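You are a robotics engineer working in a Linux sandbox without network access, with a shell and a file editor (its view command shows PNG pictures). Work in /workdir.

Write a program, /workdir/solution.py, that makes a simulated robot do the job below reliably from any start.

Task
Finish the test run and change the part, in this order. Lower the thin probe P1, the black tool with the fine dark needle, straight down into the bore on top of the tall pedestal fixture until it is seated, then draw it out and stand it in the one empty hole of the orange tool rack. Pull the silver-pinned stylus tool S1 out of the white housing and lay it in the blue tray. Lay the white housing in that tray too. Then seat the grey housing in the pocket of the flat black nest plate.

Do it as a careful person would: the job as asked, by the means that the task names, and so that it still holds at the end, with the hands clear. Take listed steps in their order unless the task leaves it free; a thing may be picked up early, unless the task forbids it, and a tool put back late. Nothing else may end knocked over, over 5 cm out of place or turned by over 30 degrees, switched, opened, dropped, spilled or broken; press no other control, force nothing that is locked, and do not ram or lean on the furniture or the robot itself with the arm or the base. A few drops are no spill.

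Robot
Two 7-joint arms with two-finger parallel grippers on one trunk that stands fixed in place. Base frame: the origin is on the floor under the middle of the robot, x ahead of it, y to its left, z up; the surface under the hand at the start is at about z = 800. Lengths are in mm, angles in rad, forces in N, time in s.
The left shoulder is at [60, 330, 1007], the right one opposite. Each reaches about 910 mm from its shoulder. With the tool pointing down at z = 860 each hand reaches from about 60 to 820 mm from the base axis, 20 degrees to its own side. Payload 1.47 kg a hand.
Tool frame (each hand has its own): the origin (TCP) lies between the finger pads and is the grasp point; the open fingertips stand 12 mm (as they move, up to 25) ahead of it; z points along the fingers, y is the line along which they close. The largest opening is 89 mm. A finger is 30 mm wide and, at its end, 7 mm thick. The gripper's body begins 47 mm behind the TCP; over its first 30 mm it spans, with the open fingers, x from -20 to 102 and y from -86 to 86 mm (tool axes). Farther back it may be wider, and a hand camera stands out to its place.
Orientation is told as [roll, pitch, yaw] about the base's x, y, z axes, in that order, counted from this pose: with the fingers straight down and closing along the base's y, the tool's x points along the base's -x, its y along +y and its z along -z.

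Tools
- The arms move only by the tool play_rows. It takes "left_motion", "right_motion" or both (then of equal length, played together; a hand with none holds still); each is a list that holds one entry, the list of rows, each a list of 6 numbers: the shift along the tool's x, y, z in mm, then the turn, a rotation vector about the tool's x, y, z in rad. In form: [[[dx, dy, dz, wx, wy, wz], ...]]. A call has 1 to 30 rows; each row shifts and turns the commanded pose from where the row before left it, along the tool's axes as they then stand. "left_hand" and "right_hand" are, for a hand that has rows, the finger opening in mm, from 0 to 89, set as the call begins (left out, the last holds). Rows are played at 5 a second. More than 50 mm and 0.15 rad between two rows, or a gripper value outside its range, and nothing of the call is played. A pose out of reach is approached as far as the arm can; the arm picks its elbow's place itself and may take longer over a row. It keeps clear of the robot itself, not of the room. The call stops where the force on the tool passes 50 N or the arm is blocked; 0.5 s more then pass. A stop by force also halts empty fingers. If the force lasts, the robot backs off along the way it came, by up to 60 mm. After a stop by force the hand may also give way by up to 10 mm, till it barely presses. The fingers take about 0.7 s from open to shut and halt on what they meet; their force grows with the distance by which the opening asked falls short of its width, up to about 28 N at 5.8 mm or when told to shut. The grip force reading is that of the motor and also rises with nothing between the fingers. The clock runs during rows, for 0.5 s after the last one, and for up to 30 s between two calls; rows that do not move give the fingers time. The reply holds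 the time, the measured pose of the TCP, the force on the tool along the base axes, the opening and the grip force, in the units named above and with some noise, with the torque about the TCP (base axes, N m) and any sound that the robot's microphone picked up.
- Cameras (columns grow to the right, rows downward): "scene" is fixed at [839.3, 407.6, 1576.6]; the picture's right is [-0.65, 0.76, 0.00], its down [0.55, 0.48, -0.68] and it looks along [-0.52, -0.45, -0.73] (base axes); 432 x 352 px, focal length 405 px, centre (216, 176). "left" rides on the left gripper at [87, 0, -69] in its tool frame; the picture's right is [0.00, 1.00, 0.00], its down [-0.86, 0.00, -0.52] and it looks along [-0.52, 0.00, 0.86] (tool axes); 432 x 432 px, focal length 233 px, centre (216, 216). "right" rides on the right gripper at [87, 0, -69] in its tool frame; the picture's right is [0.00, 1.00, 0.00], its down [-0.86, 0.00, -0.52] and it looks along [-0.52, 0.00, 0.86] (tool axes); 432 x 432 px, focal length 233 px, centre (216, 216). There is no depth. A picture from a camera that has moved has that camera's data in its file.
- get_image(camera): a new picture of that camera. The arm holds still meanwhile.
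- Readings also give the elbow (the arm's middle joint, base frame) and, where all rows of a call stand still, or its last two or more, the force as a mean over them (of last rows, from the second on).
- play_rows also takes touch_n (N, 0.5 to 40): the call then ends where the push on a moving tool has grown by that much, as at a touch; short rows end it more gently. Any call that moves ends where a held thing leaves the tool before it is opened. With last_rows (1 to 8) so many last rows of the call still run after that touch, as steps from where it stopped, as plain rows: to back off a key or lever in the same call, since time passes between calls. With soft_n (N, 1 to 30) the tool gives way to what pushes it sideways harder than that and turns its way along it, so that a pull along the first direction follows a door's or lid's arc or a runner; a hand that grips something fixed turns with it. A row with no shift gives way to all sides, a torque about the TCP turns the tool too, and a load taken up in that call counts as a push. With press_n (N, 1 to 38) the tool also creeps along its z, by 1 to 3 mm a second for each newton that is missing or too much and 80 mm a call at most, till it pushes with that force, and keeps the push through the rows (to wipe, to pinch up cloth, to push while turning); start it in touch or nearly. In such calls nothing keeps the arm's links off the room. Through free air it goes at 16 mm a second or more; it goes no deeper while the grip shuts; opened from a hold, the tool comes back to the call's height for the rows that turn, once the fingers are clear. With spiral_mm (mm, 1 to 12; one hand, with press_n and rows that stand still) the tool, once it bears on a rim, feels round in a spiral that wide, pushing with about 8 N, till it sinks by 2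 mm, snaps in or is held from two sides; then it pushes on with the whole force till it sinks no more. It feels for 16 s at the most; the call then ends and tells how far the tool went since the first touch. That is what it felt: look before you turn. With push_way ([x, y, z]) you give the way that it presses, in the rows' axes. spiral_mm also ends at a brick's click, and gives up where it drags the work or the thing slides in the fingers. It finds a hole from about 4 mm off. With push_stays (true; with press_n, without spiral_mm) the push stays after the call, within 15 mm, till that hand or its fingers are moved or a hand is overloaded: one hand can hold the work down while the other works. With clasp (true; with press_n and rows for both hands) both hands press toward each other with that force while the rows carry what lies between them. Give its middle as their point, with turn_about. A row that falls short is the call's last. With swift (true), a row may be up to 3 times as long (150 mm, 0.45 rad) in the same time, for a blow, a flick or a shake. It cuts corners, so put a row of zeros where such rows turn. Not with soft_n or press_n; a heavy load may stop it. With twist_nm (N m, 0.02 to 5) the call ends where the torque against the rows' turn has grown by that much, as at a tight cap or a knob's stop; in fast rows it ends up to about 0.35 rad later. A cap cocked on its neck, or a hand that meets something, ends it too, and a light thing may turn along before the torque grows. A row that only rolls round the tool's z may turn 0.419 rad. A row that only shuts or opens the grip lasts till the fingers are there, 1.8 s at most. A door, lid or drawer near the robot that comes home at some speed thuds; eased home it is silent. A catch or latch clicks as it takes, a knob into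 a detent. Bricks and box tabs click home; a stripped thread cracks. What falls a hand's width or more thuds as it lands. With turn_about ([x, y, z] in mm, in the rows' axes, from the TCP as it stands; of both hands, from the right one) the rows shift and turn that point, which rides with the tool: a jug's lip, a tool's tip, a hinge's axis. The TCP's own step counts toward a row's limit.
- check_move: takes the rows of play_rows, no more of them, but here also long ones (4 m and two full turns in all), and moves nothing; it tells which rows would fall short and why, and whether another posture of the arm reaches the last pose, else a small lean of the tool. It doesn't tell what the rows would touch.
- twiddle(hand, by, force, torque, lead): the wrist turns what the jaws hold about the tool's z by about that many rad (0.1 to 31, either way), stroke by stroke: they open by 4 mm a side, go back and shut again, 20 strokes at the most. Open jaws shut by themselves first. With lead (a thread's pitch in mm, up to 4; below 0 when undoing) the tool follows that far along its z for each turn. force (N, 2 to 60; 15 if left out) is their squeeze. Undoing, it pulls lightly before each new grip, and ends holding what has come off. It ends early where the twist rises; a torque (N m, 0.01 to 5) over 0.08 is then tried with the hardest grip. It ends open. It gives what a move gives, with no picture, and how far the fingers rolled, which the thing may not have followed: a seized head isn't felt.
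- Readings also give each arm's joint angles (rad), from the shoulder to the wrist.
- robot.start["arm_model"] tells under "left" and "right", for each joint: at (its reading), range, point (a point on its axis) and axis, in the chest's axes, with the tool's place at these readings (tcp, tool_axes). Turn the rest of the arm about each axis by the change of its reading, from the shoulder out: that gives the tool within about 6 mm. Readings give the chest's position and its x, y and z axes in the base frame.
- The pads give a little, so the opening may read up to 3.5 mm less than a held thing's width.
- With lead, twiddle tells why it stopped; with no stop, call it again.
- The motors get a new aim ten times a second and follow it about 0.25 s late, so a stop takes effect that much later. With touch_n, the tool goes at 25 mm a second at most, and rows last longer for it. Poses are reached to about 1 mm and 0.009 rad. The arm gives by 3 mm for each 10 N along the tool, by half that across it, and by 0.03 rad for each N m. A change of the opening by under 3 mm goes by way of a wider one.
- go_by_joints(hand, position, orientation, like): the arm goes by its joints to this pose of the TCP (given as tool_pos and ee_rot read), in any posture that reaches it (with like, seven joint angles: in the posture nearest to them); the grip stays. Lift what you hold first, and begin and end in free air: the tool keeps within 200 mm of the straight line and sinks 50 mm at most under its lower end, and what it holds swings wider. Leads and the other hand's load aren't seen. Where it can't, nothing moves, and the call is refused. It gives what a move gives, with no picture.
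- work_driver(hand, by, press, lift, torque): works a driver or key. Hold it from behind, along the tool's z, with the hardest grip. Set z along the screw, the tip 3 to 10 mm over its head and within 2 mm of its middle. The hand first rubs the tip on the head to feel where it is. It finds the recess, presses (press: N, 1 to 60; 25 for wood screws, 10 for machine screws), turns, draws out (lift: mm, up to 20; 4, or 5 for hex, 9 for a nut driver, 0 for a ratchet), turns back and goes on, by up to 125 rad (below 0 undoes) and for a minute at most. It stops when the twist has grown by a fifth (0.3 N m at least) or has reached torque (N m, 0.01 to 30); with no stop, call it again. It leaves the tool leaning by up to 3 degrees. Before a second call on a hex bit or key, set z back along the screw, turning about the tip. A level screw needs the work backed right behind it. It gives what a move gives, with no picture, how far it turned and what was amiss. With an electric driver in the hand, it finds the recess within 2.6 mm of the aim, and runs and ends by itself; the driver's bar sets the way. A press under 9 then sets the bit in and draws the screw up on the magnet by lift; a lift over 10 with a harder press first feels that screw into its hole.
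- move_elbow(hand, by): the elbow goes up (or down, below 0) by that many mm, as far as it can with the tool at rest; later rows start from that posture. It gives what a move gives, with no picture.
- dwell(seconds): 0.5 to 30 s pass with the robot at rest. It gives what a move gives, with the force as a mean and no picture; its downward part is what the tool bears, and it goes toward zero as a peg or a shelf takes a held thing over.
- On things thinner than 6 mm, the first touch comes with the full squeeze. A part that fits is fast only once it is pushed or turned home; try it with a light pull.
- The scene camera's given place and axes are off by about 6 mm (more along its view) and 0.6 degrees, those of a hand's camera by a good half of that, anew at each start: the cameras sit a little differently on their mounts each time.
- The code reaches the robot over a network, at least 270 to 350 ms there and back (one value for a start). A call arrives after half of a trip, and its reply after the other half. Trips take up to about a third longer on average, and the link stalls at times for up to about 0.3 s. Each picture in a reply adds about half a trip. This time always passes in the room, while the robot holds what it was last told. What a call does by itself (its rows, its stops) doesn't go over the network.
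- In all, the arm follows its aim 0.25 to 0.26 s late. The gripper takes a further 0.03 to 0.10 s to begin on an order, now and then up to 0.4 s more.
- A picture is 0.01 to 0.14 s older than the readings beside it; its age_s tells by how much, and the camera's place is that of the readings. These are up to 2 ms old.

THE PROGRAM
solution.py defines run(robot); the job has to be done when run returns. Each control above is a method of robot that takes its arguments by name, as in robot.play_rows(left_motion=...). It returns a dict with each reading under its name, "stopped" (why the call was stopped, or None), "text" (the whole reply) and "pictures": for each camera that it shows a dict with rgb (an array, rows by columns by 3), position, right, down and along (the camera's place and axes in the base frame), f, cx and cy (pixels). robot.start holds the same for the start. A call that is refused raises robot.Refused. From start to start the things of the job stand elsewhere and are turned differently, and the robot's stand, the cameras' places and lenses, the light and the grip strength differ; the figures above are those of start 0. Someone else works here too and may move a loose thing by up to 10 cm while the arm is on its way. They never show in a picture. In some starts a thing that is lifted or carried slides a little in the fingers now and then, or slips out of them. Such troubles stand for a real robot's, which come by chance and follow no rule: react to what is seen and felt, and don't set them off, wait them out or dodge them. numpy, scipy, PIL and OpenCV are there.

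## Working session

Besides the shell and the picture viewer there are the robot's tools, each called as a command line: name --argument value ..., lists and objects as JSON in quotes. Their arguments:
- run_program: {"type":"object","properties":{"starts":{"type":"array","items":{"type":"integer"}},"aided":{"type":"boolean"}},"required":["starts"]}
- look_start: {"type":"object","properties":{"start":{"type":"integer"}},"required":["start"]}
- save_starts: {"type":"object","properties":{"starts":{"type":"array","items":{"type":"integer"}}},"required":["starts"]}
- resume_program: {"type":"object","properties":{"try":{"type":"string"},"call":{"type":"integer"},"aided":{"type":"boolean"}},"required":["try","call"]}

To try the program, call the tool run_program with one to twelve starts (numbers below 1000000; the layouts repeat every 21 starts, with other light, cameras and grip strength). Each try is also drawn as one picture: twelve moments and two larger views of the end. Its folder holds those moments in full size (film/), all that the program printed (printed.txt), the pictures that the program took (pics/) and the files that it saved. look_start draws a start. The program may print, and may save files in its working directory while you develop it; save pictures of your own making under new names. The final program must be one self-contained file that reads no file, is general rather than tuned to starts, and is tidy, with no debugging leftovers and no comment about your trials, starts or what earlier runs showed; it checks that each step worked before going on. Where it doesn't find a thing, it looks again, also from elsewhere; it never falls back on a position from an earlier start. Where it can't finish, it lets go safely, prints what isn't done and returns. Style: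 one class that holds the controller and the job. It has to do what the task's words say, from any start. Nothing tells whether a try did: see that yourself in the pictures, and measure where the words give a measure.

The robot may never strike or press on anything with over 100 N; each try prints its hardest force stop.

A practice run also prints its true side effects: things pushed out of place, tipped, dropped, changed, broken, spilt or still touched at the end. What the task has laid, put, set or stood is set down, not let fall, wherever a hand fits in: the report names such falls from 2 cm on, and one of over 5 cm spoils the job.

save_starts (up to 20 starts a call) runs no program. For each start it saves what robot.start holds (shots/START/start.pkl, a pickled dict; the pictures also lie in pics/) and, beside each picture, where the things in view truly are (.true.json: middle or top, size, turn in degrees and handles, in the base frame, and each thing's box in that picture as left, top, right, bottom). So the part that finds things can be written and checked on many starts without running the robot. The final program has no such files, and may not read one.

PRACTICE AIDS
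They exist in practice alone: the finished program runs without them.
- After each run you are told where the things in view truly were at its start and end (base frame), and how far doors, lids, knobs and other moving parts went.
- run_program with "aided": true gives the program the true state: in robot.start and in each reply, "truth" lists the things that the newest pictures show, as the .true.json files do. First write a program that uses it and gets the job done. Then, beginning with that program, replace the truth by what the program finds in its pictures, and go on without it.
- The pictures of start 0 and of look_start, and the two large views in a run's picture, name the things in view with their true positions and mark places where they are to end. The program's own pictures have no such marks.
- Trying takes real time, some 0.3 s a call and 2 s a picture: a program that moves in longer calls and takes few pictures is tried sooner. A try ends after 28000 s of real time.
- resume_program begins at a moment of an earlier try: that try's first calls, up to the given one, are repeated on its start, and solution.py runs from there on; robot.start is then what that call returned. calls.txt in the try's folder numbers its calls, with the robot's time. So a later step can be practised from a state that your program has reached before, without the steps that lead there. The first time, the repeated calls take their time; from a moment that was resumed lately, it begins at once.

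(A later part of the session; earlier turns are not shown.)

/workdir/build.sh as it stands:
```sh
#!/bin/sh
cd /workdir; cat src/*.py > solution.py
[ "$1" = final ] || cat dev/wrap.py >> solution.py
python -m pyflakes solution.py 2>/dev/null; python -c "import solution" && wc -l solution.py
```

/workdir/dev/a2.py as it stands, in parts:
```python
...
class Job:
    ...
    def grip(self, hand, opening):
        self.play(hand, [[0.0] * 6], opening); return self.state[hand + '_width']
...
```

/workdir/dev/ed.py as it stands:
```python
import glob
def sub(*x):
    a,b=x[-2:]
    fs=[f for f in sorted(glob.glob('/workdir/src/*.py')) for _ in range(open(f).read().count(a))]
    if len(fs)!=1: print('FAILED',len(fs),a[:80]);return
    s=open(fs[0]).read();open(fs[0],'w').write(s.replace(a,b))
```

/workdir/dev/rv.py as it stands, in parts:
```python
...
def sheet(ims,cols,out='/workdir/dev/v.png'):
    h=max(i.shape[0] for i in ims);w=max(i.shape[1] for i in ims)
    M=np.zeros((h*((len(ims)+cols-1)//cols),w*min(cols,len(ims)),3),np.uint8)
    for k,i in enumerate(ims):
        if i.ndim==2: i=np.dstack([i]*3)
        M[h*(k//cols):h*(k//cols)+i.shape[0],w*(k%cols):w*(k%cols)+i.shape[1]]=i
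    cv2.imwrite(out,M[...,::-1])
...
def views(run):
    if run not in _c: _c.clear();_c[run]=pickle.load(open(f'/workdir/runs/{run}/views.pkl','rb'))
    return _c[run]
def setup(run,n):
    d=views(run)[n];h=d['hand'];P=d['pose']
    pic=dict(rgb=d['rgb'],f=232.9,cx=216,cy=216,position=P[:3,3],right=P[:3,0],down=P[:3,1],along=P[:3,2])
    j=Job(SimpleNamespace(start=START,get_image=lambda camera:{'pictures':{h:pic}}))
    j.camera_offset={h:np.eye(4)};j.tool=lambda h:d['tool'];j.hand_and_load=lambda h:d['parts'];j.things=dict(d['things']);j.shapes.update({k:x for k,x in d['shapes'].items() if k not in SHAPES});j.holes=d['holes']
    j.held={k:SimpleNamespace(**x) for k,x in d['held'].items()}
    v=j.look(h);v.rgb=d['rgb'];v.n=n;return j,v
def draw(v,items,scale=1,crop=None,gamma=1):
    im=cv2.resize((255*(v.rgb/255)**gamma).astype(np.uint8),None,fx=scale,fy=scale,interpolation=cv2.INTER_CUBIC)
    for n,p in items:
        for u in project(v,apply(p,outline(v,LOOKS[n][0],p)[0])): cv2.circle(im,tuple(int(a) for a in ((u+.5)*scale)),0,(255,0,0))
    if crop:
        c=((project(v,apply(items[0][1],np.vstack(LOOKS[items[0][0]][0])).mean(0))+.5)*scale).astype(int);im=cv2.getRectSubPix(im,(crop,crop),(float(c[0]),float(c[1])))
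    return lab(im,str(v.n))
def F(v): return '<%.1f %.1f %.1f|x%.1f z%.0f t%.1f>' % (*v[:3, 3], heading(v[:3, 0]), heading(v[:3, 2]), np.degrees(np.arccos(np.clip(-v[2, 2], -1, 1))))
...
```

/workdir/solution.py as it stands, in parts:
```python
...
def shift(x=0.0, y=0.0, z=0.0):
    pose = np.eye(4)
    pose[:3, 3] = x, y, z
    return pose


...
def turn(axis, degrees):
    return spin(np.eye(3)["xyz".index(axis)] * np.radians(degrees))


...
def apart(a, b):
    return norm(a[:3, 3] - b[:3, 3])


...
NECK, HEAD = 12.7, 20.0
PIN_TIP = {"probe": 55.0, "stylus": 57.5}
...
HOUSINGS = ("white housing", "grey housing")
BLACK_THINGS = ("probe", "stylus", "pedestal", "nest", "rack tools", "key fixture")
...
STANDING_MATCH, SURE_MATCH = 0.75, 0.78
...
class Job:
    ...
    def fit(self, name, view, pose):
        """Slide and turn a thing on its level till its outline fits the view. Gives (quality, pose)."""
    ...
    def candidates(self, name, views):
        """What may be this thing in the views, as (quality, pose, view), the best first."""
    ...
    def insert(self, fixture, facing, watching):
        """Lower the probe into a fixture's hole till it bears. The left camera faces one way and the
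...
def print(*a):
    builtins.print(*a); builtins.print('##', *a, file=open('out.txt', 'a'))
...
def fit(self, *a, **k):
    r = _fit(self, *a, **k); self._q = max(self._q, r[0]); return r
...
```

```bash
cd /workdir && ./build.sh && cat dev/stress.py >> solution.py && cat > /tmp/a.py <<'E'
import sys; sys.path.insert(0,'/workdir/dev')
from rv import *
for run,ns in (('032_start23',(45,46,47,48,49,50)),('032_start29',(57,58,59,60)),('032_start28',(0,1,2,3,43,44))):
    for n in ns:
        j,v=setup(run,n);print(run,n,[(round(q,2),F(p)) for q,p,_ in j.candidates('tray',[v])[:2]])
E
python /tmp/a.py | sed 's/np.float..//g; s/ z0 t180.0//g; s/ 800.0//g'
```

```text
1298 solution.py
032_start23 45 [((0.85), '<447.6 -129.2|x88.8>'), ((0.49), '<446.3 -200.9|x89.1>')]
032_start23 46 [((0.85), '<447.5 -129.1|x88.8>'), ((0.5), '<446.0 -201.1|x88.9>')]
032_start23 47 [((0.85), '<447.4 -129.6|x88.7>'), ((0.5), '<445.8 -200.2|x88.8>')]
032_start23 48 [((0.78), '<448.5 -129.4|x88.7>'), ((0.55), '<449.2 -101.8|x88.7>')]
032_start23 49 [((0.83), '<446.4 -128.9|x89.0>'), ((0.62), '<446.8 -103.7|x89.1>')]
032_start23 50 [((0.95), '<446.7 -130.6|x88.6>'), ((0.75), '<444.8 -211.1|x88.5>')]
032_start29 57 [((0.85), '<390.8 -128.3|x86.0>'), ((0.51), '<384.5 -206.5|x85.2>')]
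032_start29 58 [((0.97), '<391.2 -128.5|x86.1>'), ((0.52), '<393.9 -88.8|x86.2>')]
032_start29 59 [((0.98), '<389.9 -128.3|x86.3>'), ((0.49), '<385.2 -204.7|x86.6>')]
032_start29 60 [((0.99), '<390.0 -129.2|x86.0>'), ((0.71), '<393.1 -85.1|x86.0>')]
032_start28 0 [((0.99), '<400.9 -230.9|x90.0>')]
032_start28 1 [((0.96), '<399.3 -228.5|x90.1>')]
032_start28 2 []
032_start28 3 []
032_start28 43 [((0.88), '<400.2 -230.1|x89.9>'), ((0.48), '<400.0 -148.5|x90.2>')]
032_start28 44 [((0.98), '<400.2 -229.2|x89.8>'), ((0.47), '<400.0 -150.9|x90.5>')]
```

run_program --starts '[23,26,31,32,33,34]' --aided true

```text
start 23: the program ran to its end; ended at 2429 s after 1296 calls; force stops 0; side effects: bush tray was pushed out of place; bush tray was dropped, not set down; picture: runs/033_start23/film.png
truly, at the start (base frame, mm): thin probe tool middle [647.0, 67.0, 810.0], turned -164.0 degrees; pedestal fixture bore top [697.0, 141.0, 850.0], turned -90.0 degrees; left tool rack hole top [450.0, 304.0, 804.0], turned -90.0 degrees; stylus tool middle [739.0, -44.0, 843.0], turned -84.0 degrees; blue parts tray top [450.0, -130.0, 803.0], turned -90.0 degrees; reader housing middle [734.0, -28.0, 814.0], turned -90.0 degrees; reader housing middle [254.0, 164.0, 807.0], turned 134.0 degrees; nest plate pocket top [734.0, -28.0, 807.0], turned -90.0 degrees; stylus tool middle [450.0, 196.0, 838.0], turned -90.0 degrees; thick probe tool middle [450.0, 249.0, 837.0], turned -90.0 degrees; tool rack middle [450.0, 250.0, 820.0], turned -90.0 degrees; parts tray middle [450.0, -130.0, 807.0], turned -90.0 degrees; pedestal fixture middle [697.0, 141.0, 841.0], turned -90.0 degrees
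truly, at the end (base frame, mm): thin probe tool middle [450.0, 304.0, 837.0], turned 135.0 degrees; pedestal fixture bore top [696.0, 140.0, 850.0], turned -90.0 degrees; left tool rack hole top [450.0, 304.0, 804.0], turned -90.0 degrees; stylus tool middle [491.0, -524.0, 810.0], turned -143.0 degrees; reader housing middle [457.0, -353.0, 807.0], turned 149.0 degrees; reader housing middle [254.0, 164.0, 807.0], turned 134.0 degrees; nest plate pocket top [734.0, -28.0, 807.0], turned -90.0 degrees; memory card middle [315.0, -540.0, 820.0], turned -88.0 degrees; memory card middle [286.0, -541.0, 820.0], turned -88.0 degrees; memory card middle [261.0, -542.0, 820.0], turned -88.0 degrees; card stand middle [287.0, -540.0, 807.0], turned -88.0 degrees; thick probe tool middle [450.0, 249.0, 837.0], turned -90.0 degrees; first block dowel pin middle [340.0, -650.0, 825.0], slid to 0.0 (shut 0.0, open 12.0); tool rack middle [450.0, 250.0, 820.0], turned -90.0 degrees; stylus tool middle [450.0, 196.0, 838.0], turned -90.0 degrees; dowel block middle [340.0, -650.0, 812.0], turned -86.0 degrees
truly, parts that move: slotted core turns from 0 (shut) to 90 (open) degrees: 0 at the start, 0 to 0 on the way, 0 at the end; tester power key slides from 0 (shut) to 2 (open) mm: -0 at the start, -0 to -0 on the way, -0 at the end; tester anvil slides from 0 (shut) to 5 (open) mm: -0 at the start, -0 to -0 on the way, -0 at the end; first block dowel pin slides from 0 (shut) to 12 (open) mm: 0 at the start, 0 to 0 on the way, 0 at the end; third block dowel pin slides from 0 (shut) to 12 (open) mm: 0 at the start, 0 to 0 on the way, 0 at the end
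While seating probe P1 in the pedestal's bore: the probe slipped out of the fingers
While seating probe P1 in the pedestal's bore: the probe slipped out of the fingers
While laying stylus S1 in the tray: the stylus slipped out of the fingers
While laying stylus S1 in the tray: the stylus is not in the right hand
While laying stylus S1 in the tray: the stylus is not in the right hand
While laying stylus S1 in the tray: the stylus is not in the right hand
While laying the white housing in the tray: the white housing slipped out of the fingers
While laying the white housing in the tray: the tray is not found
While laying the white housing in the tray: the tray is not found
While laying the white housing in the tray: the tray is not found
While laying the white housing in the tray: the tray is not found
While laying the white housing in the tray: the tray is not found
While laying the white housing in the tray: the white housing slipped out of the fingers
While laying the white housing in the tray: the tray is not found
While laying the white housing in the tray: the tray is not found
While laying the white housing in the tray: the tray is not found
While laying the white housing in the tray: the tray is not found
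While laying the white housing in the tray: the tray is not found
While laying the white housing in the tray: the tray is not found
While laying the white housing in the tray: the tray is not found
Not done: laying the white housing in the tray; making sure that S1 still lies in the tray; seating the grey housing in the nest plate

start 26: the program ran to its end; ended at 758 s after 428 calls; force stops 0; side effects: none; picture: runs/033_start26/film.png
truly, at the start (base frame, mm): thin probe tool middle [647.0, -33.0, 810.0], turned -164.0 degrees; pedestal fixture bore top [697.0, 41.0, 850.0], turned -90.0 degrees; left tool rack hole top [450.0, 204.0, 804.0], turned -90.0 degrees; stylus tool middle [739.0, -144.0, 843.0], turned -84.0 degrees; blue parts tray top [450.0, -230.0, 803.0], turned -90.0 degrees; reader housing middle [734.0, -128.0, 814.0], turned -90.0 degrees; reader housing middle [259.0, -182.0, 807.0], turned 9.0 degrees; nest plate pocket top [734.0, -128.0, 807.0], turned -90.0 degrees; thick probe tool middle [450.0, 149.0, 837.0], turned -90.0 degrees; stylus tool middle [450.0, 96.0, 838.0], turned -90.0 degrees; parts tray middle [450.0, -230.0, 807.0], turned -90.0 degrees; tool rack middle [450.0, 150.0, 820.0], turned -90.0 degrees; memory card middle [318.0, -640.0, 820.0], turned -90.0 degrees; memory card middle [290.0, -640.0, 820.0], turned -90.0 degrees; card stand middle [290.0, -640.0, 807.0], turned -90.0 degrees; memory card middle [262.0, -640.0, 820.0], turned -90.0 degrees
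truly, at the end (base frame, mm): thin probe tool middle [450.0, 205.0, 837.0], turned 135.0 degrees; pedestal fixture bore top [696.0, 41.0, 850.0], turned -90.0 degrees; left tool rack hole top [450.0, 204.0, 804.0], turned -90.0 degrees; stylus tool middle [450.0, -272.0, 814.0], turned -1.0 degrees; blue parts tray top [450.0, -229.0, 803.0], turned -91.0 degrees; reader housing middle [451.0, -192.0, 811.0], turned -91.0 degrees; reader housing middle [730.0, -127.0, 814.0], turned 90.0 degrees; nest plate pocket top [731.0, -127.0, 807.0], turned -90.0 degrees; memory card middle [318.0, -640.0, 820.0], turned -90.0 degrees; memory card middle [290.0, -640.0, 820.0], turned -90.0 degrees; memory card middle [262.0, -640.0, 820.0], turned -90.0 degrees; card stand middle [290.0, -640.0, 807.0], turned -90.0 degrees; parts tray middle [450.0, -229.0, 807.0], turned -91.0 degrees; thick probe tool middle [450.0, 149.0, 837.0], turned -90.0 degrees; check weight middle [310.0, 710.0, 835.0], turned -90.0 degrees; hex peg middle [460.0, 715.0, 834.0], turned -90.0 degrees
truly, parts that move: slotted core turns from 0 (shut) to 90 (open) degrees: 0 at the start, 0 to 0 on the way, 0 at the end; scale power key slides from 0 (shut) to 1 (open) mm: -0 at the start, -0 to -0 on the way, -0 at the end
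While standing P1 in the rack: the probe slipped out of the fingers
While laying stylus S1 in the tray: the stylus slipped out of the fingers
While laying the white housing in the tray: the white housing slipped out of the fingers
While seating the grey housing in the nest plate: the grey housing slipped out of the fingers
The job is done.

start 31: the program ran to its end; ended at 1273 s after 714 calls; force stops 0; side effects: none; picture: runs/033_start31/film.png
truly, at the start (base frame, mm): thin probe tool middle [597.0, 17.0, 810.0], turned -164.0 degrees; pedestal fixture bore top [647.0, 91.0, 850.0], turned -90.0 degrees; left tool rack hole top [400.0, 254.0, 804.0], turned -90.0 degrees; stylus tool middle [689.0, -94.0, 843.0], turned -84.0 degrees; blue parts tray top [400.0, -180.0, 803.0], turned -90.0 degrees; reader housing middle [684.0, -77.0, 814.0], turned -90.0 degrees; reader housing middle [408.0, 48.0, 807.0], turned -83.0 degrees; nest plate pocket top [684.0, -77.0, 807.0], turned -90.0 degrees; stylus tool middle [400.0, 146.0, 838.0], turned -90.0 degrees; thick probe tool middle [400.0, 199.0, 837.0], turned -90.0 degrees; tool rack middle [400.0, 200.0, 820.0], turned -90.0 degrees; parts tray middle [400.0, -180.0, 807.0], turned -90.0 degrees; pedestal fixture middle [647.0, 91.0, 841.0], turned -90.0 degrees; key tool middle [700.0, 294.0, 850.0], turned -90.0 degrees; rotary fixture middle [700.0, 284.0, 820.0], turned -90.0 degrees; nest plate middle [684.0, -77.0, 805.0], turned -90.0 degrees
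truly, at the end (base frame, mm): thin probe tool middle [401.0, 252.0, 837.0], turned 135.0 degrees; pedestal fixture bore top [647.0, 91.0, 850.0], turned -90.0 degrees; left tool rack hole top [400.0, 254.0, 804.0], turned -90.0 degrees; stylus tool middle [400.0, -221.0, 814.0], turned -3.0 degrees; blue parts tray top [400.0, -180.0, 803.0], turned -90.0 degrees; reader housing middle [401.0, -143.0, 811.0], turned -90.0 degrees; reader housing middle [685.0, -77.0, 814.0], turned -90.0 degrees; nest plate pocket top [684.0, -77.0, 807.0], turned -90.0 degrees; memory card middle [268.0, -590.0, 820.0], turned -90.0 degrees; memory card middle [240.0, -590.0, 820.0], turned -90.0 degrees; thick probe tool middle [400.0, 199.0, 837.0], turned -90.0 degrees; memory card middle [212.0, -590.0, 820.0], turned -90.0 degrees; card stand middle [240.0, -590.0, 807.0], turned -90.0 degrees; tool rack middle [400.0, 200.0, 820.0], turned -90.0 degrees; stylus tool middle [400.0, 146.0, 838.0], turned -90.0 degrees; first block dowel pin middle [290.0, -700.0, 825.0], slid to 0.0 (shut 0.0, open 12.0)
truly, parts that move: slotted core turns from 0 (shut) to 90 (open) degrees: 0 at the start, 0 to 0 on the way, 0 at the end; first block dowel pin slides from 0 (shut) to 12 (open) mm: 0 at the start, 0 to 0 on the way, 0 at the end
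While seating probe P1 in the pedestal's bore: the right hand met something on its way to the probe
While seating probe P1 in the pedestal's bore: the probe is not in the left hand
While seating probe P1 in the pedestal's bore: the probe slipped out of the fingers
While seating probe P1 in the pedestal's bore: the probe slipped out of the fingers
While standing P1 in the rack: the probe slipped out of the fingers
While standing P1 in the rack: the probe slipped out of the fingers
While standing P1 in the rack: the probe slipped out of the fingers
While laying stylus S1 in the tray: the stylus slipped out of the fingers
While laying stylus S1 in the tray: the stylus slipped out of the fingers
While laying stylus S1 in the tray: the stylus slipped out of the fingers
While laying the white housing in the tray: the white housing slipped out of the fingers
While seating the grey housing in the nest plate: the grey housing slipped out of the fingers
The job is done.

start 32: the program ran to its end; ended at 970 s after 481 calls; force stops 0; side effects: none; picture: runs/033_start32/film.png
truly, at the start (base frame, mm): thin probe tool middle [597.0, -33.0, 810.0], turned -164.0 degrees; pedestal fixture bore top [647.0, 41.0, 850.0], turned -90.0 degrees; left tool rack hole top [400.0, 204.0, 804.0], turned -90.0 degrees; stylus tool middle [689.0, -144.0, 843.0], turned -84.0 degrees; blue parts tray top [400.0, -230.0, 803.0], turned -90.0 degrees; reader housing middle [684.0, -127.0, 814.0], turned -90.0 degrees; reader housing middle [286.0, 35.0, 807.0], turned -115.0 degrees; nest plate pocket top [684.0, -127.0, 807.0], turned -90.0 degrees; thick probe tool middle [400.0, 149.0, 837.0], turned -90.0 degrees; stylus tool middle [400.0, 96.0, 838.0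], turned -90.0 degrees; tool rack middle [400.0, 150.0, 820.0], turned -90.0 degrees; pedestal fixture middle [647.0, 41.0, 841.0], turned -90.0 degrees; key tool middle [700.0, 244.0, 850.0], turned -90.0 degrees; parts tray middle [400.0, -230.0, 807.0], turned -90.0 degrees; rotary fixture middle [700.0, 234.0, 820.0], turned -90.0 degrees
truly, at the end (base frame, mm): thin probe tool middle [399.0, 205.0, 837.0], turned -45.0 degrees; pedestal fixture bore top [647.0, 41.0, 850.0], turned -90.0 degrees; left tool rack hole top [399.0, 204.0, 804.0], turned -90.0 degrees; stylus tool middle [398.0, -270.0, 814.0], turned -179.0 degrees; blue parts tray top [399.0, -230.0, 803.0], turned -90.0 degrees; reader housing middle [399.0, -192.0, 811.0], turned -90.0 degrees; reader housing middle [685.0, -128.0, 814.0], turned -90.0 degrees; nest plate pocket top [685.0, -127.0, 807.0], turned -90.0 degrees; memory card middle [268.0, -640.0, 820.0], turned -90.0 degrees; parts tray middle [399.0, -230.0, 807.0], turned -90.0 degrees; memory card middle [240.0, -640.0, 820.0], turned -90.0 degrees; memory card middle [212.0, -640.0, 820.0], turned -90.0 degrees; card stand middle [240.0, -640.0, 807.0], turned -90.0 degrees; thick probe tool middle [399.0, 149.0, 837.0], turned -90.0 degrees; tool rack middle [399.0, 150.0, 820.0], turned -90.0 degrees; stylus tool middle [400.0, 96.0, 838.0], turned -90.0 degrees
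truly, parts that move: slotted core turns from 0 (shut) to 90 (open) degrees: 0 at the start, 0 to 0 on the way, 0 at the end
While seating probe P1 in the pedestal's bore: the probe is not in the right hand
While laying stylus S1 in the tray: the stylus slipped out of the fingers
While laying stylus S1 in the tray: the stylus is not found
While seating the grey housing in the nest plate: the grey housing slipped out of the fingers
The job is done.

start 33: the program ran to its end; ended at 910 s after 513 calls; force stops 0; side effects: none; picture: runs/033_start33/film.png
truly, at the start (base frame, mm): thin probe tool middle [597.0, -33.0, 810.0], turned -164.0 degrees; pedestal fixture bore top [647.0, 41.0, 850.0], turned -90.0 degrees; left tool rack hole top [400.0, 204.0, 804.0], turned -90.0 degrees; stylus tool middle [689.0, -144.0, 843.0], turned -84.0 degrees; blue parts tray top [400.0, -230.0, 803.0], turned -90.0 degrees; reader housing middle [684.0, -128.0, 814.0], turned -90.0 degrees; reader housing middle [274.0, 26.0, 807.0], turned 15.0 degrees; nest plate pocket top [684.0, -128.0, 807.0], turned -90.0 degrees; stylus tool middle [400.0, 96.0, 838.0], turned -90.0 degrees; thick probe tool middle [400.0, 149.0, 837.0], turned -90.0 degrees; parts tray middle [400.0, -230.0, 807.0], turned -90.0 degrees; tool rack middle [400.0, 150.0, 820.0], turned -90.0 degrees; pedestal fixture middle [647.0, 41.0, 841.0], turned -90.0 degrees; nest plate middle [684.0, -128.0, 805.0], turned -90.0 degrees; key tool middle [700.0, 244.0, 850.0], turned -90.0 degrees
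truly, at the end (base frame, mm): thin probe tool middle [401.0, 204.0, 837.0], turned -45.0 degrees; pedestal fixture bore top [648.0, 40.0, 850.0], turned -89.0 degrees; left tool rack hole top [400.0, 204.0, 804.0], turned -90.0 degrees; stylus tool middle [397.0, -275.0, 814.0], turned -179.0 degrees; blue parts tray top [397.0, -235.0, 803.0], turned -89.0 degrees; reader housing middle [396.0, -197.0, 811.0], turned -89.0 degrees; reader housing middle [684.0, -127.0, 814.0], turned 90.0 degrees; nest plate pocket top [684.0, -127.0, 807.0], turned -90.0 degrees; memory card middle [268.0, -640.0, 820.0], turned -90.0 degrees; parts tray middle [397.0, -235.0, 807.0], turned -89.0 degrees; memory card middle [240.0, -640.0, 820.0], turned -90.0 degrees; memory card middle [212.0, -640.0, 820.0], turned -90.0 degrees; card stand middle [240.0, -640.0, 807.0], turned -90.0 degrees; thick probe tool middle [400.0, 149.0, 837.0], turned -90.0 degrees; tool rack middle [400.0, 150.0, 820.0], turned -90.0 degrees; stylus tool middle [400.0, 96.0, 838.0], turned -90.0 degrees
truly, parts that move: slotted core turns from 0 (shut) to 90 (open) degrees: 0 at the start, 0 to 0 on the way, 0 at the end
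While seating probe P1 in the pedestal's bore: the probe slipped out of the fingers
While seating probe P1 in the pedestal's bore: the probe slipped out of the fingers
While standing P1 in the rack: the probe slipped out of the fingers
While laying stylus S1 in the tray: the stylus slipped out of the fingers
While seating the grey housing in the nest plate: the grey housing slipped out of the fingers
The job is done.

start 34: the program ran to its end; ended at 804 s after 454 calls; force stops 0; side effects: none; picture: runs/033_start34/film.png
truly, at the start (base frame, mm): thin probe tool middle [597.0, 67.0, 810.0], turned -164.0 degrees; pedestal fixture bore top [647.0, 141.0, 850.0], turned -90.0 degrees; left tool rack hole top [400.0, 304.0, 804.0], turned -90.0 degrees; stylus tool middle [689.0, -44.0, 843.0], turned -84.0 degrees; blue parts tray top [400.0, -130.0, 803.0], turned -90.0 degrees; reader housing middle [684.0, -27.0, 814.0], turned -90.0 degrees; reader housing middle [374.0, 101.0, 807.0], turned -33.0 degrees; nest plate pocket top [684.0, -27.0, 807.0], turned -90.0 degrees; stylus tool middle [400.0, 196.0, 838.0], turned -90.0 degrees; thick probe tool middle [400.0, 249.0, 837.0], turned -90.0 degrees; tool rack middle [400.0, 250.0, 820.0], turned -90.0 degrees; parts tray middle [400.0, -130.0, 807.0], turned -90.0 degrees; pedestal fixture middle [647.0, 141.0, 841.0], turned -90.0 degrees
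truly, at the end (base frame, mm): thin probe tool middle [400.0, 304.0, 837.0], turned -45.0 degrees; pedestal fixture bore top [647.0, 141.0, 850.0], turned -90.0 degrees; left tool rack hole top [400.0, 304.0, 804.0], turned -90.0 degrees; stylus tool middle [397.0, -169.0, 814.0], turned -2.0 degrees; blue parts tray top [398.0, -129.0, 803.0], turned -91.0 degrees; reader housing middle [400.0, -93.0, 811.0], turned -92.0 degrees; reader housing middle [685.0, -26.0, 814.0], turned -90.0 degrees; nest plate pocket top [684.0, -27.0, 807.0], turned -90.0 degrees; thick probe tool middle [400.0, 249.0, 837.0], turned -90.0 degrees; memory card middle [268.0, -540.0, 820.0], turned -90.0 degrees; memory card middle [240.0, -540.0, 820.0], turned -90.0 degrees; memory card middle [212.0, -540.0, 820.0], turned -90.0 degrees; card stand middle [240.0, -540.0, 807.0], turned -90.0 degrees; tool rack middle [400.0, 250.0, 820.0], turned -90.0 degrees; stylus tool middle [400.0, 196.0, 838.0], turned -90.0 degrees; first block dowel pin middle [290.0, -650.0, 825.0], slid to 0.0 (shut 0.0, open 12.0)
truly, parts that move: slotted core turns from 0 (shut) to 90 (open) degrees: 0 at the start, 0 to 0 on the way, 0 at the end; scale power key slides from 0 (shut) to 1 (open) mm: -0 at the start, -0 to -0 on the way, -0 at the end; first block dowel pin slides from 0 (shut) to 12 (open) mm: 0 at the start, 0 to 0 on the way, 0 at the end
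While seating probe P1 in the pedestal's bore: the probe slipped out of the fingers
While seating probe P1 in the pedestal's bore: the probe slipped out of the fingers
While standing P1 in the rack: the probe slipped out of the fingers
While laying stylus S1 in the tray: the stylus slipped out of the fingers
While seating the grey housing in the nest plate: the grey housing slipped out of the fingers
The job is done.
```

```bash
cd /workdir && sed -n '/lay_stylus/,/find(tray/p' runs/033_start23/out.txt | grep -v "settle -> True\|^##\|lay_stylus\|pick ->" | sed 's/^ *//' | cut -c1-140 | sed -n '6,$p'; echo; grep -v "settle -> True\|^##\|survey\|swing" runs/033_start32/out.txt | grep -B14 -A14 "find the stylus is not" | sed 's/^ *//' | cut -c1-160
```

```text
FORCED DROP stylus <498.9 -195.7 865.4|x134.0 z98 t69.8>
! glide the stylus slipped out of the fingers w 36.6 42.4
458 find(stylus)
TRUE stylus tool [511. -63. 810.] [-145.0, 90, [800.0, 821.0]]
466 candidates(stylus [view36]) -> [[0.99 <523.6 -82.0 810.0|x124.8 z125 t90.0> view36] [0.56 <322.1 -542.0 810.7|x-4.3 z0 t180.0> view36]] 
472 candidates(stylus [view37]) -> [[0.94 <524.2 -82.1 810.0|x125.2 z125 t90.0> view37]] 
472 confirm(tray view37) -> True 0.94 <448.8 -129.6 800.0|x89.8 z0 t180.0>
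472 confirm(stylus view37) -> True 0.94 <524.2 -82.1 810.0|x125.2 z125 t90.0>
472 pick(stylus)
484 confirm(stylus view38) -> True 0.91 <523.9 -81.8 810.0|x125.4 z125 t90.0>
493 sink -> True err [0.3 0.6 5.1] F [0.1, -0.1, -0.1] low 807.03
! close_on the stylus is not in the right hand w 17.7 42.4
498 pick(stylus)
503 confirm(stylus view39) -> True 0.91 <523.7 -82.7 810.0|x125.0 z122 t90.0>
512 sink -> True err [-0.3  0.5  4.1] F [-0.2, 0.3, -0.6] low 806.11
! close_on the stylus is not in the right hand w 17.5 42.4
516 pick(stylus)
526 confirm(stylus view40) -> True 0.84 <524.1 -82.8 810.0|x128.2 z125 t90.0>
535 sink -> True err [-0.5  0.5  2.4] F [-0.5, 0.7, 0.5] low 804.37
! close_on the stylus is not in the right hand w 17.5 42.4
542 drag_clear(stylus)
562 line -> False err [0.8 0.7 2.3] 0.1 F [0.3, 0.1, 0.3]
562 sink -> False err [0.6 0.5 1.1] F [0.3, 0.1, 0.3] low 820.79
569 move_by(right [24.7 24.7  0. ] 1.20) -> True low 820.95
570 pick(stylus)
570 find(stylus)
TRUE stylus tool [536. -37. 810.] [-145.0, 90, [800.0, 821.0]]
581 candidates(stylus [view41]) -> [[0.90 <548.3 -57.0 810.0|x124.7 z125 t90.0> view41]] 
586 candidates(stylus [view42]) -> [[0.92 <549.2 -56.5 810.0|x125.8 z126 t90.0> view42]] 
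586 confirm(tray view42) -> True 0.92 <448.2 -129.4 800.0|x89.9 z0 t180.0>
586 confirm(stylus view42) -> True 0.92 <549.2 -56.5 810.0|x125.8 z126 t90.0>
597 confirm(stylus view43) -> True 0.90 <548.6 -56.7 810.0|x124.8 z125 t90.0>
606 sink -> True err [1.1 0.6 1.9] F [-0.5, -0.3, -0.2] low 803.87
609 close_on(stylus right <533.0 -33.6 827.3|x124.7 z80 t0.2>) -> None w 14.4 f 27.7 G <-27.9 0.0 17.2|x-180.0 z-0 t90.1>
610 put(right tray)
615 confirm(tray view44) -> True 0.87 <449.7 -130.9 800.0|x89.8 z0 t180.0>
627 line -> False err [ 0.2  0.2 -0.1] 0.1 F [1.0, 0.8, 0.2]
627 sink -> False err [0.3 0.2 0.6] F [1.0, 0.8, 0.2] low 803.99
TRUE stylus tool [ 450. -171.  814.] [180.0, 90, [804.0, 825.0]]
640 confirm(stylus view45) -> True 0.79 <449.8 -194.6 813.5|x90.9 z91 t90.0>
640 confirm(tray view45) -> True 0.93 <449.4 -130.2 800.0|x89.9 z0 t180.0>
640 lay_white_housing()
640 pick(white housing)
648 confirm(white housing view46) -> True 1.00 <734.4 -27.5 807.0|x89.9 z0 t180.0>
658 sink -> True err [ 0.  -0.6  2.1] F [0.6, -0.4, -1.2] low 816.89
663 close_on(white housing right <731.9 -26.9 833.6|x0.3 z0 t8.0>) -> None w 61.9 f 28.0 G <-1.2 0.0 26.7|x-90.0 z0 t8.0>
664 put(right tray)
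FORCED DROP white housing <474.8 -80.5 839.8|x89.8 z-147 t179.8>
! glide the white housing slipped out of the fingers w 0.0 42.4
672 lay_white_housing()
672 pick(white housing)
672 find(white housing)
TRUE reader housing [463. -80. 816.] [-87.0, 15, [804.0, 829.0]]
679 candidates(white housing [view47]) -> [[1.00 <461.8 -79.8 803.5|x93.1 z0 t180.0> view47]] 
684 candidates(white housing [view48]) -> [[1.00 <462.3 -79.8 803.5|x93.1 z0 t180.0> view48]] 
684 confirm(tray view48) -> False 1.00 <449.4 -130.2 800.0|x89.9 z0 t180.0>
684 confirm(stylus view48) -> True 1.00 <450.1 -196.3 813.5|x89.9 z90 t90.0>
692 confirm(white housing view49) -> True 1.00 <460.4 -80.1 803.5|x93.1 z0 t180.0>
701 sink -> True err [0.6 0.3 3.7] F [0.8, 0.8, -0.1] low 814.85
710 close_on(white housing right <457.5 -80.3 829.8|x3.3 z2 t7.9>) -> None w 64.7 f 28.1 G <-0.8 0.0 26.4|x-90.0 z0 t7.9>
711 put(right tray)
715 confirm(tray view50) -> False 0.06 <449.4 -130.2 800.0|x89.9 z0 t180.0>
715 find(tray)

FORCED DROP stylus <492.6 -268.2 854.2|x151.3 z106 t61.3>
! glide the stylus slipped out of the fingers w 36.5 42.3
386 lay_stylus()
386 find(stylus)
TRUE stylus tool [ 433. -200.  817.] [-79.0, 101, [800.0, 833.0]]
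396 candidates(stylus [view34]) -> [[0.82 <456.3 -194.2 810.0|x-170.5 z-171 t90.0> view34] [0.51 <163.4 -272.5 810.0|x-65.1 z-72 t90.0> view34]] 
402 candidates(stylus [view35]) -> [[0.51 <441.7 -200.1 810.7|x17.7 z0 t180.0> view35]] 
416 candidates(stylus [view36]) -> [[0.52 <455.7 -195.6 810.0|x-173.4 z-173 t90.0> view36]] 
456 candidates(stylus [view37 view38]) -> [[0.80 <456.5 -196.2 810.0|x-168.0 z-168 t90.0> view38]] 
466 candidates(stylus [view41]) -> [[0.50 <443.6 -178.3 810.7|x1.7 z0 t180.0> view41]] 
510 candidates(stylus [view42 view43]) -> [[0.95 <456.3 -195.4 810.0|x-169.8 z-172 t90.0> view43] [0.60 <163.0 276.0 810.0|x69.7 z75 t90.0> view45]] 
524 candidates(stylus [view46]) -> [[0.46 <443.4 -179.2 810.7|x-1.4 z0 t180.0> view46]] 
539 candidates(stylus [view47]) -> [] 
553 candidates(stylus [view48]) -> [[0.50 <791.5 365.0 810.7|x6.3 z0 t180.0> view48]] 
! find the stylus is not found w 87.5 88.8
553 lay_stylus()
553 find(stylus)
566 candidates(stylus [view49]) -> [[0.67 <454.8 -195.9 810.0|x-166.8 z-171 t90.0> view49] [0.49 <162.0 -261.8 810.0|x-60.1 z-69 t90.0> view49]] 
574 candidates(stylus [view50]) -> [[0.48 <443.4 -179.9 810.7|x-1.7 z0 t180.0> view50]] 
582 glide(left <149.5 -189.3 917.8|x-80.2 z-80 t27.1>) -> False 
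588 candidates(stylus [view51]) -> [] 
628 candidates(stylus [view52 view53]) -> [[0.80 <456.1 -195.5 810.0|x-168.6 z-169 t90.0> view53] [0.72 <448.0 -171.6 810.0|x-113.6 z-114 t90.0> view54]] 
642 candidates(stylus [view56]) -> [] 
652 candidates(stylus [view57]) -> [[0.68 <456.5 -196.4 810.0|x-169.7 z-170 t90.0> view57]] 
664 candidates(stylus [view58]) -> [] 
664 confirm(tray view57) -> True 0.97 <398.5 -229.2 800.0|x90.2 z0 t180.0>
664 confirm(stylus view57) -> True 0.97 <456.5 -196.4 810.0|x-169.7 z-170 t90.0>
664 pick(stylus)
664 pick(stylus)
```

```bash
cd /workdir && cat > /tmp/e.py <<'E'
import sys; sys.path.insert(0,'dev')
from ed import sub
sub('- grip.width < 4.5:','- grip.width < (6 if grip.width == NECK else 1.5):')
sub('''        """The pixels where neither the hand nor a known thing of like tone can be taken for this thing."""
        alike = next((group for group in (BLACK_THINGS, HOUSINGS) if name in group), ())
''','''        """The pixels where neither the hand nor a known thing can hide this thing or be taken for it."""
        groups = (BLACK_THINGS, HOUSINGS, ("tray", *PIN_TIP, *HOUSINGS))
        alike = next((group for group in groups if name in group), ())
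''')
sub('''            for _, guess, _ in self.candidates(name, views())[:3]:
''','''            for quality, guess, view in self.candidates(name, views())[:3]:
                matches.append((FAR_TRUST * quality, guess, view))
''')
sub('''STANDING_MATCH, SURE_MATCH = 0.75, 0.78
''','''STANDING_MATCH, SURE_MATCH = 0.75, 0.78
FAR_TRUST = 0.75
''')
sub('-np.inf, 0.75),\n    "white','-np.inf, 0.72),\n    "white')
sub('''                for neighbour in ("tray", "nest", "stylus"):
                    if neighbour in self.things and apart(''','''                for neighbour in sorted({"tray", "nest", "stylus"} & set(self.things) - {name}):
                    if apart(''')
E
python /tmp/e.py; ./build.sh && cat dev/stress.py >> solution.py && cat > /tmp/a.py <<'E'
import sys; sys.path.insert(0,'/workdir/dev')
from rv import *
ims=[]
for run,n in (('033_start23',49),('032_start23',46),('032_start29',57)):
    j,v=setup(run,n);q,p=j.fit('tray',v,j.things['tray']);print(q,F(p),[t.get('top') for t in views(run)[n]['truth'] if t['name']=='blue parts tray']);ims.append(draw(v,[('tray',p)]))
j,v=setup('033_start32',35);ims.append(draw(v,[('stylus',shift(456,-195,810)@turn('z',-170)@turn('y',90))],3,432))
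sheet(ims,4)
E
python /tmp/a.py; grep -h "close_on(.* w " runs/03*/out.txt | sed -E 's/.*close_on\((\w+).* w ([0-9.]+) .*/\1 \2/' | sort -k1,1 -k2n | uniq | awk '{a[$1]=a[$1]" "$2} END{for(k in a)print k,a[k]}'
```

```text
1301 solution.py
0.7075556784768694 <449.6 -129.2 800.0|x89.7 z0 t180.0> [[450.0, -130.0, 803.0]]
0.8485956918823003 <447.5 -129.1 800.0|x88.8 z0 t180.0> [[448.0, -130.0, 803.0]]
0.8573346531809086 <390.8 -128.3 800.0|x86.0 z0 t180.0> [[391.0, -129.0, 803.0]]
grey  61.8 61.9 62.0 62.1 62.2 62.3 63.7
white  61.8 61.9 62.0 62.1 62.2 62.3 64.6 64.7 64.8 64.9 65.0
probe  12.5 12.6 12.7 12.8 12.9 13.0 13.1 13.2 13.3 13.4 13.6 13.8 14.0 14.1 14.2 14.4 19.5 19.7 19.8 19.9 20.0 20.1 20.2 20.3 20.4 20.5 20.8 39.6 39.7 40.8 40.9 41.0 41.1 41.2 41.3 41.4
stylus  14.1 14.2 14.3 14.4 14.5 14.6 14.7 14.8 15.4 15.5 15.8 38.9 39.0 39.1 39.2 39.3 39.4
```

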